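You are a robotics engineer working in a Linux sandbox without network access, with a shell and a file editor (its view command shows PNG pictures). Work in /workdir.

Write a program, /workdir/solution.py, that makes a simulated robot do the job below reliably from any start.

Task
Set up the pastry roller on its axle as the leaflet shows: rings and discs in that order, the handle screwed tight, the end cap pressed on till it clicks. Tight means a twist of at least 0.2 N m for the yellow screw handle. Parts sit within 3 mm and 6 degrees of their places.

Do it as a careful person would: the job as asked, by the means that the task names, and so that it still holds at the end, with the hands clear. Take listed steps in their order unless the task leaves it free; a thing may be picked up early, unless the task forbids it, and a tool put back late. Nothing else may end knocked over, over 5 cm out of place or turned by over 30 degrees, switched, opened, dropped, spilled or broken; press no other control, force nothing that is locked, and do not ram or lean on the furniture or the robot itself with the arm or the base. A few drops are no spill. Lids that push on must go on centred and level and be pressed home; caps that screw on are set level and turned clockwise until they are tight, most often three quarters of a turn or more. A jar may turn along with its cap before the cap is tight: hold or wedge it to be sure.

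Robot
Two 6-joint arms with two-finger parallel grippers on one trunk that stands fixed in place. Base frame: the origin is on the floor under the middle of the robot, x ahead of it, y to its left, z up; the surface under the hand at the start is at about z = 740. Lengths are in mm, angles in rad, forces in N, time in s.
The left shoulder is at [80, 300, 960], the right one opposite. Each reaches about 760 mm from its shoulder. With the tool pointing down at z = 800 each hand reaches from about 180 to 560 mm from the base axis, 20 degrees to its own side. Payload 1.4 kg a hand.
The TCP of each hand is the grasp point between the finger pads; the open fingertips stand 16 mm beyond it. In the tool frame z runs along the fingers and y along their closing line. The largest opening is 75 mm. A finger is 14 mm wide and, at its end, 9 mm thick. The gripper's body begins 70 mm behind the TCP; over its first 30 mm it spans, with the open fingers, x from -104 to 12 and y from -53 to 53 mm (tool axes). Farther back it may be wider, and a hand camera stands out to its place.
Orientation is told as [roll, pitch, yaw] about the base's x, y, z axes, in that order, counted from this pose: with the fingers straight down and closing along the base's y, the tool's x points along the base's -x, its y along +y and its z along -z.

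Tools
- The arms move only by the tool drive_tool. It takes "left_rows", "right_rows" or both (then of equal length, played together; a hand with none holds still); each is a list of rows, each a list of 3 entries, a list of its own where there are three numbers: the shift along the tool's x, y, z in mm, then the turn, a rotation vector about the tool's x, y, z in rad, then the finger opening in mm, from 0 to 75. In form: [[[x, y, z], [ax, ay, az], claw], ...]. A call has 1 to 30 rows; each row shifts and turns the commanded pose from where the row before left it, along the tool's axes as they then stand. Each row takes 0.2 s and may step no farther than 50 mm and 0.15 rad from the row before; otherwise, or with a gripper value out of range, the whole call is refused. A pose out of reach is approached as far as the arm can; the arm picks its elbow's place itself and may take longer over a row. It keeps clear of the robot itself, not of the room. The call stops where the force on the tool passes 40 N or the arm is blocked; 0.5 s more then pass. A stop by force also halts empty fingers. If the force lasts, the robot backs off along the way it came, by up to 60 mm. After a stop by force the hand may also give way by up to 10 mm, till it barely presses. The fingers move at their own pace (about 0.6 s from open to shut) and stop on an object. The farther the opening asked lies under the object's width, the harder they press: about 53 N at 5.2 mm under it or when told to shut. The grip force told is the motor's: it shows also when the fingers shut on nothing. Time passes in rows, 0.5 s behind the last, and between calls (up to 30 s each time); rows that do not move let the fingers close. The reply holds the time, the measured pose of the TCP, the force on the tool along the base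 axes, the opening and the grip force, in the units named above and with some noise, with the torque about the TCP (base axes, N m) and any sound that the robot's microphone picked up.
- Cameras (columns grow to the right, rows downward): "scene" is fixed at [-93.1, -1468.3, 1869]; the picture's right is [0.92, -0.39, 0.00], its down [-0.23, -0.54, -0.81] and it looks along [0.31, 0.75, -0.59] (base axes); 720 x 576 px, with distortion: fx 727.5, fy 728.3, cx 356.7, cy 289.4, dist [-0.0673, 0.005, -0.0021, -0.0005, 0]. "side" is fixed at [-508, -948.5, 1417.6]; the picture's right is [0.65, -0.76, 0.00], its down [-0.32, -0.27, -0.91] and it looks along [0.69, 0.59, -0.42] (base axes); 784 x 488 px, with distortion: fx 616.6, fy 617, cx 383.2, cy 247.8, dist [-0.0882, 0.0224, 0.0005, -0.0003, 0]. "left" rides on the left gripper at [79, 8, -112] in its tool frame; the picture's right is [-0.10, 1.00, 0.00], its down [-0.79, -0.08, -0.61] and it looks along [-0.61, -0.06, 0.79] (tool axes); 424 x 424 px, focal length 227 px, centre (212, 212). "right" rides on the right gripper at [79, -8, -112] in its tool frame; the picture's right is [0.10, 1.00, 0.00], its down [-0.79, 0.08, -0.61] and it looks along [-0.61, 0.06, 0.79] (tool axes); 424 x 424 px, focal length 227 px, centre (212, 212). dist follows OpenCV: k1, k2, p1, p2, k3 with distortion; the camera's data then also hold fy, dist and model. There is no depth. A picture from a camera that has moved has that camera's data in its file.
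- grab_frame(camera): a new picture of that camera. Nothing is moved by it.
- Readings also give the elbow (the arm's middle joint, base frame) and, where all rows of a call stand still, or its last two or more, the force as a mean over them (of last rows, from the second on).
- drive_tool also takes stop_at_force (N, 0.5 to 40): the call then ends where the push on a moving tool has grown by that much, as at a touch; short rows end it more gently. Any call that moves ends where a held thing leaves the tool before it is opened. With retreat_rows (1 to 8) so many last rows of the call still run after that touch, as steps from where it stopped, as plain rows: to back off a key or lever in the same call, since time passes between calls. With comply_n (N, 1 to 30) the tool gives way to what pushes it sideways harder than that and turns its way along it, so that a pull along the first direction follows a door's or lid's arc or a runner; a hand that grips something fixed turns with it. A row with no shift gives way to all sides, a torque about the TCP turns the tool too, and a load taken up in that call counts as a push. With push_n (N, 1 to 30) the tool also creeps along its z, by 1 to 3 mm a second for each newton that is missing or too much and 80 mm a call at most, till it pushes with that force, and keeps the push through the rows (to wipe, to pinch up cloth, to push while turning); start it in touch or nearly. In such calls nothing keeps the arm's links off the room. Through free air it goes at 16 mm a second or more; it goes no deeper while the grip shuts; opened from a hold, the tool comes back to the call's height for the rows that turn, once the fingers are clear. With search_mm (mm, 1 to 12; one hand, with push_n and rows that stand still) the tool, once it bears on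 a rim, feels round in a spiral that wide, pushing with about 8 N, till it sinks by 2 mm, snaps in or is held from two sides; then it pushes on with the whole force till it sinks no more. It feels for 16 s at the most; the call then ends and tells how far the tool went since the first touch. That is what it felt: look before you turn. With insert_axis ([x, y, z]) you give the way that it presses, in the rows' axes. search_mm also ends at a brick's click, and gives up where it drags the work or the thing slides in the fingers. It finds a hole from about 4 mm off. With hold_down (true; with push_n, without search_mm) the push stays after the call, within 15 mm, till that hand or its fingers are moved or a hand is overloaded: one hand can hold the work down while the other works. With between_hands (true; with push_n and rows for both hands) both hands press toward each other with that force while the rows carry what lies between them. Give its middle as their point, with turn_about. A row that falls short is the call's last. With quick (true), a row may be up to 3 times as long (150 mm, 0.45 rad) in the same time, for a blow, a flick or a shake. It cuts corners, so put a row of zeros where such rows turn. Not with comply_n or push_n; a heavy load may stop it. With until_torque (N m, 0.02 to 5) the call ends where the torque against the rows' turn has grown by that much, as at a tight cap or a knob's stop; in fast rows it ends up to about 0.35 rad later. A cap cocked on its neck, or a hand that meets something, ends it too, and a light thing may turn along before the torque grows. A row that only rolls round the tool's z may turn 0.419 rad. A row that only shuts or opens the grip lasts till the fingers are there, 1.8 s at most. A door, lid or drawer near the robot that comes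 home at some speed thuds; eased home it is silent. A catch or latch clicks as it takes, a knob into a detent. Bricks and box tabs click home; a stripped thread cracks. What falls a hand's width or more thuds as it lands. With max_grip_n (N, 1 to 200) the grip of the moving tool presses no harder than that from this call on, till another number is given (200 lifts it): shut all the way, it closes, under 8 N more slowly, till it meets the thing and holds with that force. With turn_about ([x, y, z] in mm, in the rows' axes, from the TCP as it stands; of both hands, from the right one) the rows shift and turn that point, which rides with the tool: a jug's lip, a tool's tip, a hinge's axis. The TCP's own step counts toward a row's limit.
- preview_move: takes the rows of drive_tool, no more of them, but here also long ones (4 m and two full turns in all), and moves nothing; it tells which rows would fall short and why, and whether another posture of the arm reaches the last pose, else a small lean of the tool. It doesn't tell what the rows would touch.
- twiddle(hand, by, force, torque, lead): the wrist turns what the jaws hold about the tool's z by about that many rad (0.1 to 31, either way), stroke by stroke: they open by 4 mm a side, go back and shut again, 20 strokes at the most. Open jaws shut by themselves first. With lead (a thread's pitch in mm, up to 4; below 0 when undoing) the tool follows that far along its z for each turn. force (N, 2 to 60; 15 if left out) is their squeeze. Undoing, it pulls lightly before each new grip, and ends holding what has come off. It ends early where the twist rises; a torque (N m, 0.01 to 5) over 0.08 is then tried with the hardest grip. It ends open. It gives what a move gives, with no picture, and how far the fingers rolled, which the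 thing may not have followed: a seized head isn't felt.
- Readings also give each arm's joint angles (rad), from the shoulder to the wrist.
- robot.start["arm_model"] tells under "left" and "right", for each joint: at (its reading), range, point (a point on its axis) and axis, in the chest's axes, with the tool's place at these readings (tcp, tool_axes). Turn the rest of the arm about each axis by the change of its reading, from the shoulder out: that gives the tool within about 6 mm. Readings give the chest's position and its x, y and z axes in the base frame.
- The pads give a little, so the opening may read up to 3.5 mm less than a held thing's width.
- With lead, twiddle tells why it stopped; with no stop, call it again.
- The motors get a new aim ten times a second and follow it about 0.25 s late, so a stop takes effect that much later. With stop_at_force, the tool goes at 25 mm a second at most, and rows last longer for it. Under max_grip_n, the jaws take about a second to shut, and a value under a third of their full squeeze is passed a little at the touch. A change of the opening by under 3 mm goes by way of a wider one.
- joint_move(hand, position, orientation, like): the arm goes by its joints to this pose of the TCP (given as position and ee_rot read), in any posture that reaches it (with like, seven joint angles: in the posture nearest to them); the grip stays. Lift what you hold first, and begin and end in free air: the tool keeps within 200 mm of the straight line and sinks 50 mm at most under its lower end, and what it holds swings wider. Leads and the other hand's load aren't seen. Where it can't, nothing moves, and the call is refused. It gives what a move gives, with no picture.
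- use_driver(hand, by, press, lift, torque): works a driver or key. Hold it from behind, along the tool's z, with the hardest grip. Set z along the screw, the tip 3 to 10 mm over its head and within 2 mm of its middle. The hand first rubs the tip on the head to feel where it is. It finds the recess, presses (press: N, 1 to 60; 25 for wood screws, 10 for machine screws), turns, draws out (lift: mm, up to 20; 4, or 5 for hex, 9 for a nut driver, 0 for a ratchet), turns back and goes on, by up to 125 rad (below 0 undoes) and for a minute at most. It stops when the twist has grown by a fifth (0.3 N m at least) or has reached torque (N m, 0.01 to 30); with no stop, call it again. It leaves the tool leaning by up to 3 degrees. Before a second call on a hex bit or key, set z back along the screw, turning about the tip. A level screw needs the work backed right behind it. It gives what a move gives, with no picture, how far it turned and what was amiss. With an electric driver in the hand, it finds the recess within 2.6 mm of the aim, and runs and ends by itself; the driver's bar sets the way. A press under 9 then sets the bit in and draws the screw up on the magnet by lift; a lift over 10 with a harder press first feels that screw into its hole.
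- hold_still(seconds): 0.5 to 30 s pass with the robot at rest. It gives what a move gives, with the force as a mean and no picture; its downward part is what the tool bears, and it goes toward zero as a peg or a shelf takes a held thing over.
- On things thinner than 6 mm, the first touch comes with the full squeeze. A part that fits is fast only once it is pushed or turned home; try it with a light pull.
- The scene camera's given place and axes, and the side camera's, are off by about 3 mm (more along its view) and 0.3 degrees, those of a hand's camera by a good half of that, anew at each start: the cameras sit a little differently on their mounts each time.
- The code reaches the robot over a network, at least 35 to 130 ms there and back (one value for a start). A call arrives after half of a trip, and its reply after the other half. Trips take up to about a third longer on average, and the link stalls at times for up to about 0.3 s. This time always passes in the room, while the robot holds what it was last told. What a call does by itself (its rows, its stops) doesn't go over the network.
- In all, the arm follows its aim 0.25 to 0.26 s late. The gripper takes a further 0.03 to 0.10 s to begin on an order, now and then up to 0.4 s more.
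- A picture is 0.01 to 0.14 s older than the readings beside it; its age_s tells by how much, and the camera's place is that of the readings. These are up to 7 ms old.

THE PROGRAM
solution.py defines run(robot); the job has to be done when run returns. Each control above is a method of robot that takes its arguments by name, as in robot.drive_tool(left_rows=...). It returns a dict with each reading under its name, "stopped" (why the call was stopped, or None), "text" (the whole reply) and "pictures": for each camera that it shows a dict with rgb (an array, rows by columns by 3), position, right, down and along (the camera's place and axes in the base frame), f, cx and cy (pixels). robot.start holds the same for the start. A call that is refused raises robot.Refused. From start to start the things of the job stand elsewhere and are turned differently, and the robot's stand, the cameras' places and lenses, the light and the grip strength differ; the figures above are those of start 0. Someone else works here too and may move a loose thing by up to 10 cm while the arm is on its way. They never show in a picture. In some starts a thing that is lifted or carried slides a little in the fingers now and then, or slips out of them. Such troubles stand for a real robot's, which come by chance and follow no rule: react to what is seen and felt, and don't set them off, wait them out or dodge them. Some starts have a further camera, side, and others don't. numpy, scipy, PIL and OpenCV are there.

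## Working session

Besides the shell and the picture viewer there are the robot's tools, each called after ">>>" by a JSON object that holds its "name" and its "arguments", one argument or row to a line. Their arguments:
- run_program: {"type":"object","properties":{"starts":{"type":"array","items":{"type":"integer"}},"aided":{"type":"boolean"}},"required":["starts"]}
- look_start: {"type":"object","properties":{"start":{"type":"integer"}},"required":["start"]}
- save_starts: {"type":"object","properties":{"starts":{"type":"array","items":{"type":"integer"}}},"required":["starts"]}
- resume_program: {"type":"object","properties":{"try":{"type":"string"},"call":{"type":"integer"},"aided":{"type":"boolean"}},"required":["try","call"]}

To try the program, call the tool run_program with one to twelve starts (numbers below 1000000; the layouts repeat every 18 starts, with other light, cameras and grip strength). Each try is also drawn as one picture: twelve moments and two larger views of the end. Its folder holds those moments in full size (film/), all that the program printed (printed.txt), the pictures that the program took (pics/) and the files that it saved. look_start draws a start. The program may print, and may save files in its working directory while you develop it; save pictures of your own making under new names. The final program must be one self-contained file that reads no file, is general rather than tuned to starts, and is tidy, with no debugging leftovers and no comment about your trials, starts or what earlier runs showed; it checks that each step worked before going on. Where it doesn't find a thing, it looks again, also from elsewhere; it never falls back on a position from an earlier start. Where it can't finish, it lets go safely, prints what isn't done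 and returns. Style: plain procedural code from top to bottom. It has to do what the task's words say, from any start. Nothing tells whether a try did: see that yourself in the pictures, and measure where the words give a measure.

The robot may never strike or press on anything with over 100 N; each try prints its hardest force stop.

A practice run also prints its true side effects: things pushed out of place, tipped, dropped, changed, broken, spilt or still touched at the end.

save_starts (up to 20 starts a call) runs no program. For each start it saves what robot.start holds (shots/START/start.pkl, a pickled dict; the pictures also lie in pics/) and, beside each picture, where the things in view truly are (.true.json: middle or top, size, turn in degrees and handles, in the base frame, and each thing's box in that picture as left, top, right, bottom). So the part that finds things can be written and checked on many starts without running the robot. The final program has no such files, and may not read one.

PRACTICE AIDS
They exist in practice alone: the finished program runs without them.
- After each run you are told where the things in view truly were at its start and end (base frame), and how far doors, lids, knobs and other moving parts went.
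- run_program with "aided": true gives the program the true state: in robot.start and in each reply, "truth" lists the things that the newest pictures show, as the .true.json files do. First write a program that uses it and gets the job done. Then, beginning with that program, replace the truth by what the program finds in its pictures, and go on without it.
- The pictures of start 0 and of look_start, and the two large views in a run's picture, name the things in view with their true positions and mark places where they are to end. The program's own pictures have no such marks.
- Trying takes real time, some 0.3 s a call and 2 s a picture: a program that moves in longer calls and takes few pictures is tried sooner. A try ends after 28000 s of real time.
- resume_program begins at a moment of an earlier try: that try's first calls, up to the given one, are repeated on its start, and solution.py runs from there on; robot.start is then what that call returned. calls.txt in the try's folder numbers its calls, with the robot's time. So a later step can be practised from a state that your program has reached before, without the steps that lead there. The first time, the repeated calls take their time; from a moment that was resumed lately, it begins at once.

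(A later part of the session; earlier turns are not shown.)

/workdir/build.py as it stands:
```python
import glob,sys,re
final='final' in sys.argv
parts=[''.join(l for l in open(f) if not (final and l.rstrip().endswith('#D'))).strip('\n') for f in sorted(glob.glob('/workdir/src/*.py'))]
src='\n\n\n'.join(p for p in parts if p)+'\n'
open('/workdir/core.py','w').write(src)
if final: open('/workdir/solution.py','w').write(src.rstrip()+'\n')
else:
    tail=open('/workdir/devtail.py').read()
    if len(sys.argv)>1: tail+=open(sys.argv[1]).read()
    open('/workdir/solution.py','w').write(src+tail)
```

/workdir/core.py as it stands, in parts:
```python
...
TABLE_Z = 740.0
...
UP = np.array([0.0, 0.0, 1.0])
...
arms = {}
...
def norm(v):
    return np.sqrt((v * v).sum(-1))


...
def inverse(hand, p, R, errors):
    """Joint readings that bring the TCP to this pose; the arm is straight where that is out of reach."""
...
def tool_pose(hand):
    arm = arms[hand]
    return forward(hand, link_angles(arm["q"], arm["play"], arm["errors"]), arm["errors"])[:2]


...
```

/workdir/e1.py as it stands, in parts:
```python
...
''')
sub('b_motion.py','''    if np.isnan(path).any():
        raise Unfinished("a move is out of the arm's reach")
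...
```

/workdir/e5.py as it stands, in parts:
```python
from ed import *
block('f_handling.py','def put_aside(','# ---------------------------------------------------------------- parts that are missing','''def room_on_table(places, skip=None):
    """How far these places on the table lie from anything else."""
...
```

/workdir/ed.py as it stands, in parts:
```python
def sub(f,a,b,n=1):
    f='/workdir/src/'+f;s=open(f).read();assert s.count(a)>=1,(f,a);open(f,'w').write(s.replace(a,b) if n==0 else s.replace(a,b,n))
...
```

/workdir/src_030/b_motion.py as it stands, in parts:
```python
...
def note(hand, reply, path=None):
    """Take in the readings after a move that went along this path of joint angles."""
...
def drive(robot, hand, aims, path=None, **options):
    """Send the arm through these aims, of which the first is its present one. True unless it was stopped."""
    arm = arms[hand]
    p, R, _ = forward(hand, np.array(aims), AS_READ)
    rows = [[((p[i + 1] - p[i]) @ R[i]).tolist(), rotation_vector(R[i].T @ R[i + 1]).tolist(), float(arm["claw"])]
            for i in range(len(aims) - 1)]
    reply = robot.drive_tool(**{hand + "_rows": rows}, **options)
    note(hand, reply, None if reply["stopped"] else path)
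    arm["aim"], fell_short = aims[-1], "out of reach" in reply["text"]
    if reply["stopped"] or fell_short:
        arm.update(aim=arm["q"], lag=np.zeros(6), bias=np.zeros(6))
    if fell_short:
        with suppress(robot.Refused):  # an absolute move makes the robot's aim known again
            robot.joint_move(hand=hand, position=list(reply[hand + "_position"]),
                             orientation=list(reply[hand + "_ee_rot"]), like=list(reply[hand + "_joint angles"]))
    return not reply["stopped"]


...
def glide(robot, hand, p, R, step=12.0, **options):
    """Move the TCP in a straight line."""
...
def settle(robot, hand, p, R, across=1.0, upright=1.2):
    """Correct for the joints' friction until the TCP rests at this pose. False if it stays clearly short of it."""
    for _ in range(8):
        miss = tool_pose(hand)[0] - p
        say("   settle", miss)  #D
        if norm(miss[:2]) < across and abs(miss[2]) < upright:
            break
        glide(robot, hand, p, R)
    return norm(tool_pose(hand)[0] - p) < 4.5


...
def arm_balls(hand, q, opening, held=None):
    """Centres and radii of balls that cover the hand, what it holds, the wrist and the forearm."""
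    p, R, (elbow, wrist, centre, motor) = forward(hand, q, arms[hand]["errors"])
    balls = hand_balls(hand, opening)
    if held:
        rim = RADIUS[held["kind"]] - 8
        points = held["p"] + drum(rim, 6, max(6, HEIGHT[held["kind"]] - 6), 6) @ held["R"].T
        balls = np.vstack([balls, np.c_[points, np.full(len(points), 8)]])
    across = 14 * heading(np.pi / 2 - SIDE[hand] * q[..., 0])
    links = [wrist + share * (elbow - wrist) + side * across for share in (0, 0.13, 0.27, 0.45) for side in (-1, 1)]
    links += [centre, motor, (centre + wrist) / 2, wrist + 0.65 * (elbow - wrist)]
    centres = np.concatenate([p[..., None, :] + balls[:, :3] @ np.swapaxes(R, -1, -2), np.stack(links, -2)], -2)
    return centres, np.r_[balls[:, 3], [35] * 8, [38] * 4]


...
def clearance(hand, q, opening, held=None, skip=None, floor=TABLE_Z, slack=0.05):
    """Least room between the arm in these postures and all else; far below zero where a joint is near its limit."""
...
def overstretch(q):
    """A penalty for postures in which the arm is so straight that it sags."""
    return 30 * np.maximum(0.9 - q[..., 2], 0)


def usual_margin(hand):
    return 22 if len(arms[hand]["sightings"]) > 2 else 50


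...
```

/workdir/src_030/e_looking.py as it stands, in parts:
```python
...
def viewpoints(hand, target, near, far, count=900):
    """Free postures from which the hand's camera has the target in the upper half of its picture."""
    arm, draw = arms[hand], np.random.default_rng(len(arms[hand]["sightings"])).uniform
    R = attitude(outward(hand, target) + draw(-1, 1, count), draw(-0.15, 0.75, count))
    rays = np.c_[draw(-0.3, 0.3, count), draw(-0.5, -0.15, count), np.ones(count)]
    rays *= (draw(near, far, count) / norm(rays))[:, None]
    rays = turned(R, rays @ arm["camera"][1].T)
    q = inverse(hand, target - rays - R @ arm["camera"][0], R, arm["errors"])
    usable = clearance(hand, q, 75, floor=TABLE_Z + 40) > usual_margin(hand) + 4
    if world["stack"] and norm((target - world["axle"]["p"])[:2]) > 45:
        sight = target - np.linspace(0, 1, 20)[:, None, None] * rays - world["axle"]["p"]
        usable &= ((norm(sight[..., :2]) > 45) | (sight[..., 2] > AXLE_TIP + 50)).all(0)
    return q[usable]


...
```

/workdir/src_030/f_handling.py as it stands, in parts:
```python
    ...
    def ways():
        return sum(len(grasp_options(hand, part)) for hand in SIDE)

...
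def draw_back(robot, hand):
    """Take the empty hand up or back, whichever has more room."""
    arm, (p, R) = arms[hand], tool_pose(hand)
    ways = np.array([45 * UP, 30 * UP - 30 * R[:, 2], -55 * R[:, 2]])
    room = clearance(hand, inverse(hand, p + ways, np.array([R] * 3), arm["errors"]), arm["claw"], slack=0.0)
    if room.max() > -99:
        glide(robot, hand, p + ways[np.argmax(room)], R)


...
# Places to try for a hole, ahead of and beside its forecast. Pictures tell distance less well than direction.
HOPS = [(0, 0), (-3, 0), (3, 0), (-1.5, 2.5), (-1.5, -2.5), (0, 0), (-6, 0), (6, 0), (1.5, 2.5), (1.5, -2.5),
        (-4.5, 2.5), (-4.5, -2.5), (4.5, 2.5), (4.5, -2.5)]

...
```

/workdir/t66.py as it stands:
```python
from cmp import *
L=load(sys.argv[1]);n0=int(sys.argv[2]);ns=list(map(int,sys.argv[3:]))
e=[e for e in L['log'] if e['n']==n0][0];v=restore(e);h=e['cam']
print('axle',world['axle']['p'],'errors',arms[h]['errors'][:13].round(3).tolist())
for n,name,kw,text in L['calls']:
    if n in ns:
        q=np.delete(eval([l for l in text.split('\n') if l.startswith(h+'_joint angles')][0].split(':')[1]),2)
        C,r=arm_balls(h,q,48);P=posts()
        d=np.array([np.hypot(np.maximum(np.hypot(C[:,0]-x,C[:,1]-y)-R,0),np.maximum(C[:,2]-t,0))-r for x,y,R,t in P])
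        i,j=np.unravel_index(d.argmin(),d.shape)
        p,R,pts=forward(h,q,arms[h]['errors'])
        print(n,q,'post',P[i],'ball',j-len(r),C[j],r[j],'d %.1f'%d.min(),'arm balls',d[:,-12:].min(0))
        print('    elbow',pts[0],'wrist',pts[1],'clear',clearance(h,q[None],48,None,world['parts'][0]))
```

View /workdir/v/a.png

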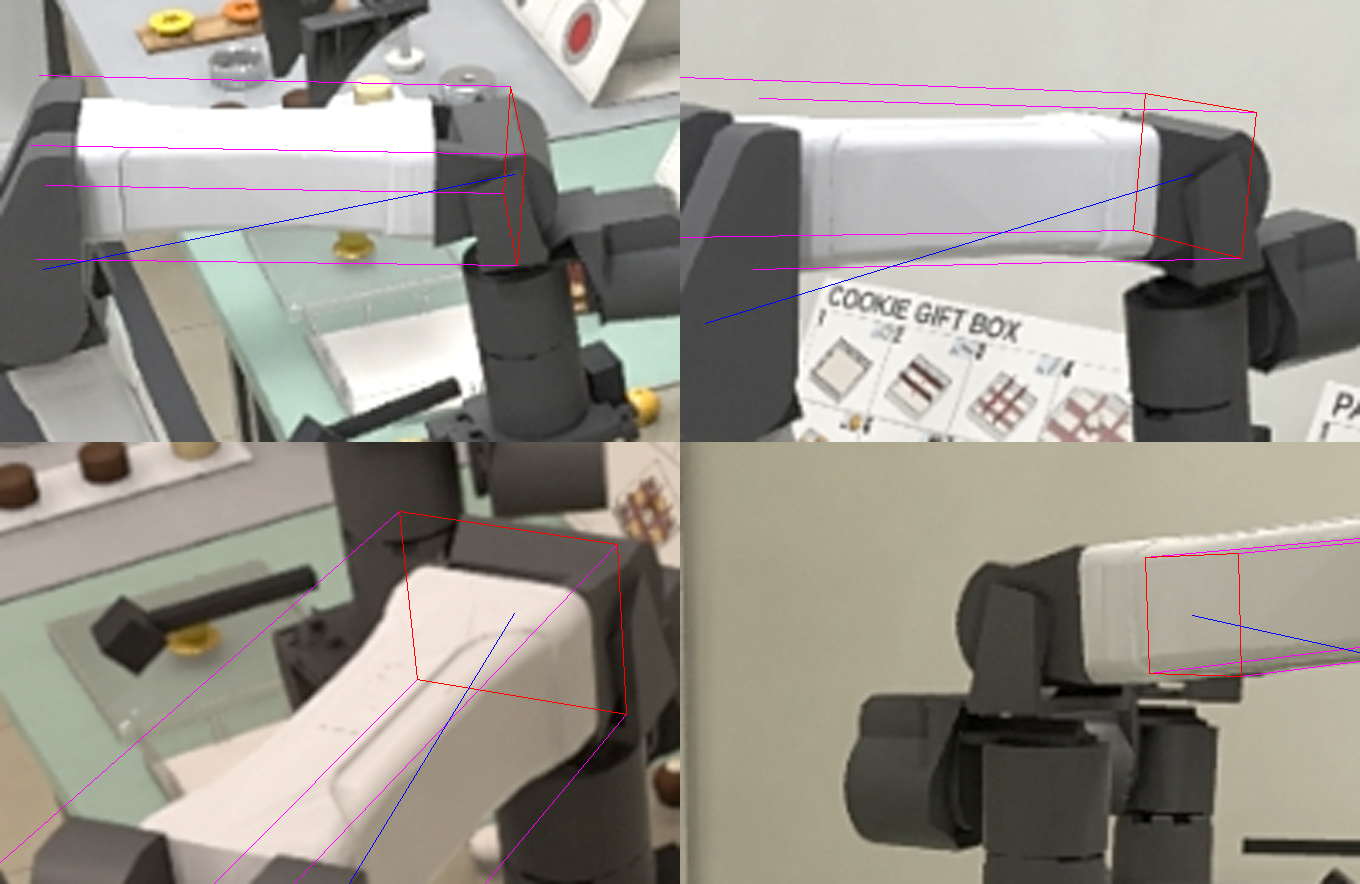

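```bash
cd /workdir && grep -n "def drive" -A20 src/b_motion.py | grep -v '"""' && grep -n "def draw_back" -A9 src/f_handling.py && cat > e6.py <<'E'
from ed import *
sub('b_motion.py','''    links += [centre, motor, (centre + wrist) / 2, wrist + 0.65 * (elbow - wrist)]
''','''    links += [centre, motor, (centre + wrist) / 2, wrist + 0.65 * (elbow - wrist)]
    links += [corner + side * across for side in (-1.8, 1.8)
              for corner in (wrist + 0.45 * (centre - wrist), wrist + 0.1 * (elbow - wrist) - 25 * UP)]
''')
sub('b_motion.py','[35] * 8, [38] * 4]','[35] * 8, [38] * 4, [26] * 4]')
sub('b_motion.py','''of which the first is its present one. True unless it was stopped."""
    arm = arms[hand]
''','''of which the first is its present one. True unless it met something."""
    arm, bend = arms[hand], arms[hand]["q"][2]
''')
sub('b_motion.py','''    return not reply["stopped"]
''','''    if min(bend, arm["q"][2]) < 0.55 and abs(bend - arm["q"][2]) > 0.1:
        note(hand, robot.hold_still(seconds=3))  # a nearly straight arm is slow to come to rest
    return not reply["stopped"] and "leant" not in reply["text"]
''')
sub('b_motion.py','''        glide(robot, hand, p, R)
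    return norm(tool_pose(hand)[0] - p) < 4.5
''','''        if not glide(robot, hand, p, R):
            return False
    return norm(tool_pose(hand)[0] - p) < 4.5
''')
sub('f_handling.py','''    room = clearance(hand, inverse(hand, p + ways, np.array([R] * 3), arm["errors"]), arm["claw"], slack=0.0)
    if room.max() > -99:
        glide(robot, hand, p + ways[np.argmax(room)], R)
''','''    q = inverse(hand, p + ways, np.array([R] * 3), arm["errors"])
    room = clearance(hand, q, arm["claw"], slack=0.0)
    if room.max() > -99:
        glide(robot, hand, p + ways[np.argmax(np.minimum(room, 25) - overstretch(q))], R)
''')
sub('e_looking.py','''    usable = clearance(hand, q, 75, floor=TABLE_Z + 40) > usual_margin(hand) + 4
''','''    usable = (clearance(hand, q, 75, floor=TABLE_Z + 40) > usual_margin(hand) + 4) & (q[:, 2] > 0.65)
''')
sub('f_handling.py','HOPS = [(0, 0), (-3, 0), (3, 0), (-1.5, 2.5), (-1.5, -2.5), (0, 0), (-6, 0), (6, 0), (1.5, 2.5), (1.5, -2.5),\n        (-4.5, 2.5), (-4.5, -2.5), (4.5, 2.5), (4.5, -2.5)]',
'HOPS = [(0, 0), (3, 0), (1.5, 2.5), (1.5, -2.5), (-3, 0), (6, 0), (-1.5, 2.5), (-1.5, -2.5), (0, 0), (4.5, 2.5),\n        (4.5, -2.5), (-6, 0), (-4.5, 2.5), (-4.5, -2.5)]')
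E
python3 e6.py && python3 build.py && python3 t66.py 030_start140 433 436 | cut -c1-250; (time python3 t36.py 0 1) 2>&1 | cut -c1-150
```

```text
42:def drive(robot, hand, aims, path=None, **options):
44-    arm = arms[hand]
45-    p, R, _ = forward(hand, np.array(aims), AS_READ)
46-    rows = [[((p[i + 1] - p[i]) @ R[i]).tolist(), rotation_vector(R[i].T @ R[i + 1]).tolist(), float(arm["claw"])]
47-            for i in range(len(aims) - 1)]
48-    reply = robot.drive_tool(**{hand + "_rows": rows}, **options)
49-    note(hand, reply, None if reply["stopped"] else path)
50-    arm["aim"], fell_short = aims[-1], "out of reach" in reply["text"]
51-    if reply["stopped"] or fell_short:
52-        arm.update(aim=arm["q"], lag=np.zeros(6), bias=np.zeros(6))
53-    if fell_short:
54-        with suppress(robot.Refused):  # an absolute move makes the robot's aim known again
55-            robot.joint_move(hand=hand, position=list(reply[hand + "_position"]),
56-                             orientation=list(reply[hand + "_ee_rot"]), like=list(reply[hand + "_joint angles"]))
57-    return not reply["stopped"]
58-
59-
60-def follow(robot, hand, path, push=None, **options):
62-
219:def draw_back(robot, hand):
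220-    """Take the empty hand up or back, whichever has more room."""
221-    arm, (p, R) = arms[hand], tool_pose(hand)
222-    ways = np.array([45 * UP, 30 * UP - 30 * R[:, 2], -55 * R[:, 2]])
223-    room = clearance(hand, inverse(hand, p + ways, np.array([R] * 3), arm["errors"]), arm["claw"], slack=0.0)
224-    if room.max() > -99:
225-        glide(robot, hand, p + ways[np.argmax(room)], R)
226-
227-
228-def let_go(robot, hand):
axle [472.5 -71.4 740. ] errors [-0.022, 0.003, 0.006, -0.059, -0.018, -0.032, -16.96, 3.474, 1.491, -0.004, -0.013, -0.285, -0.707]
436 [ 0.4  1.2  1.   0.2  1.1 -0.4] post [472.1 -70.6  28.  928. ] ball -1 [ 479.9 -116.4  941. ] 26.0 d -3.4 arm balls [43.8 20.9 69.6 52.9 33.  68.5 16.8 99.2 50.6 43.7  6.6 -3.4]
    elbow [ 293.3 -207.8 1058. ] wrist [ 510.5 -132.5  955.8] clear [-3.4]
Still running in the background as job /tmp/bash_jobs.1000/8f79d09eab05 (pid 3654).
```

```bash
cd /workdir; J=/tmp/bash_jobs.1000/8f79d09eab05; cat $J/rc 2>/dev/null; tail -n +22 $J/stdout | tail -30 | cut -c1-150; ps aux | grep t36 | head -3; grep -n "leant\|nearly straight" src/*.py
```

```text
221-    arm, (p, R) = arms[hand], tool_pose(hand)
222-    ways = np.array([45 * UP, 30 * UP - 30 * R[:, 2], -55 * R[:, 2]])
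223-    room = clearance(hand, inverse(hand, p + ways, np.array([R] * 3), arm["errors"]), arm["claw"], slack=0.0)
224-    if room.max() > -99:
225-        glide(robot, hand, p + ways[np.argmax(room)], R)
226-
227-
228-def let_go(robot, hand):
axle [472.5 -71.4 740. ] errors [-0.022, 0.003, 0.006, -0.059, -0.018, -0.032, -16.96, 3.474, 1.491, -0.004, -0.013, -0.285, -0.707]
436 [ 0.4  1.2  1.   0.2  1.1 -0.4] post [472.1 -70.6  28.  928. ] ball -1 [ 479.9 -116.4  941. ] 26.0 d -3.4 arm balls [43.8 20.9 69.6 52.9 33.  68.5
    elbow [ 293.3 -207.8 1058. ] wrist [ 510.5 -132.5  955.8] clear [-3.4]
agent     3692  0.0  0.0   4320  2676 ?        S    19:01   0:00 grep t36
src/b_motion.py:58:        note(hand, robot.hold_still(seconds=3))  # a nearly straight arm is slow to come to rest
src/b_motion.py:59:    return not reply["stopped"] and "leant" not in reply["text"]
```

```bash
cd /workdir; ls; cat /tmp/bash_jobs.1000/8f79d09eab05/rc 2>/dev/null; tail -c 3000 /tmp/bash_jobs.1000/8f79d09eab05/stdout; ps aux | grep t36 | head
```

```text
__pycache__
ba.py
build.py
cal.pkl
cal.py
cal2.py
cal3.py
cmp.py
col.py
core.py
core_st.py
dev.py
devtail.py
e1.py
e2.py
e3.py
e4.py
e5.py
e6.py
ed.py
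errs.pkl
ev.py
final_029.py
fr.py
kin.py
kin0.py
lg.sh
mont.py
pics
probeD.pkl
replay.py
runs
s1.py
shots
show.py
solution.py
src
src_022
src_025
src_029
src_030
src_v015
start0
stress.txt
t1.py
t10.py
t11.py
t12.py
t13.py
t14.py
t15.py
t16.py
t17.py
t18.py
t19.py
t2.py
t20.py
t21.py
t22.py
t23.py
t24.py
t25.py
t26.py
t27.py
t28.py
t29.py
t3.py
t30.py
t31.py
t32.py
t33.py
t34.py
t35.py
t36.py
t37.py
t38.py
t39.py
t4.py
t40.py
t41.py
t42.py
t43.py
t44.py
t45.py
t46.py
t47.py
t48.py
t49.py
t5.py
t50.py
t51.py
t52.py
t53.py
t54.py
t55.py
t56.py
t57.py
t58.py
t59.py
t6.py
t60.py
t61.py
t62.py
t63.py
t64.py
t65.py
t66.py
t67.py
t68.py
t7.py
t8.py
t9.py
v
vis0.py
x1.py
x2.py
x3.py
x4.py
x5.py
x6.py
x7.py
x8.py
x9.py
42:def drive(robot, hand, aims, path=None, **options):
44-    arm = arms[hand]
45-    p, R, _ = forward(hand, np.array(aims), AS_READ)
46-    rows = [[((p[i + 1] - p[i]) @ R[i]).tolist(), rotation_vector(R[i].T @ R[i + 1]).tolist(), float(arm["claw"])]
47-            for i in range(len(aims) - 1)]
48-    reply = robot.drive_tool(**{hand + "_rows": rows}, **options)
49-    note(hand, reply, None if reply["stopped"] else path)
50-    arm["aim"], fell_short = aims[-1], "out of reach" in reply["text"]
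51-    if reply["stopped"] or fell_short:
52-        arm.update(aim=arm["q"], lag=np.zeros(6), bias=np.zeros(6))
53-    if fell_short:
54-        with suppress(robot.Refused):  # an absolute move makes the robot's aim known again
55-            robot.joint_move(hand=hand, position=list(reply[hand + "_position"]),
56-                             orientation=list(reply[hand + "_ee_rot"]), like=list(reply[hand + "_joint angles"]))
57-    return not reply["stopped"]
58-
59-
60-def follow(robot, hand, path, push=None, **options):
62-
219:def draw_back(robot, hand):
220-    """Take the empty hand up or back, whichever has more room."""
221-    arm, (p, R) = arms[hand], tool_pose(hand)
222-    ways = np.array([45 * UP, 30 * UP - 30 * R[:, 2], -55 * R[:, 2]])
223-    room = clearance(hand, inverse(hand, p + ways, np.array([R] * 3), arm["errors"]), arm["claw"], slack=0.0)
224-    if room.max() > -99:
225-        glide(robot, hand, p + ways[np.argmax(room)], R)
226-
227-
228-def let_go(robot, hand):
axle [472.5 -71.4 740. ] errors [-0.022, 0.003, 0.006, -0.059, -0.018, -0.032, -16.96, 3.474, 1.491, -0.004, -0.013, -0.285, -0.707]
436 [ 0.4  1.2  1.   0.2  1.1 -0.4] post [472.1 -70.6  28.  928. ] ball -1 [ 479.9 -116.4  941. ] 26.0 d -3.4 arm balls [43.8 20.9 69.6 52.9 33.  68.5 16.8 99.2 50.6 43.7  6.6 -3.4]
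    elbow [ 293.3 -207.8 1058. ] wrist [ 510.5 -132.5  955.8] clear [-3.4]
agent     3716  0.0  0.0   4320  2684 ?        S    19:01   0:00 grep t36
```

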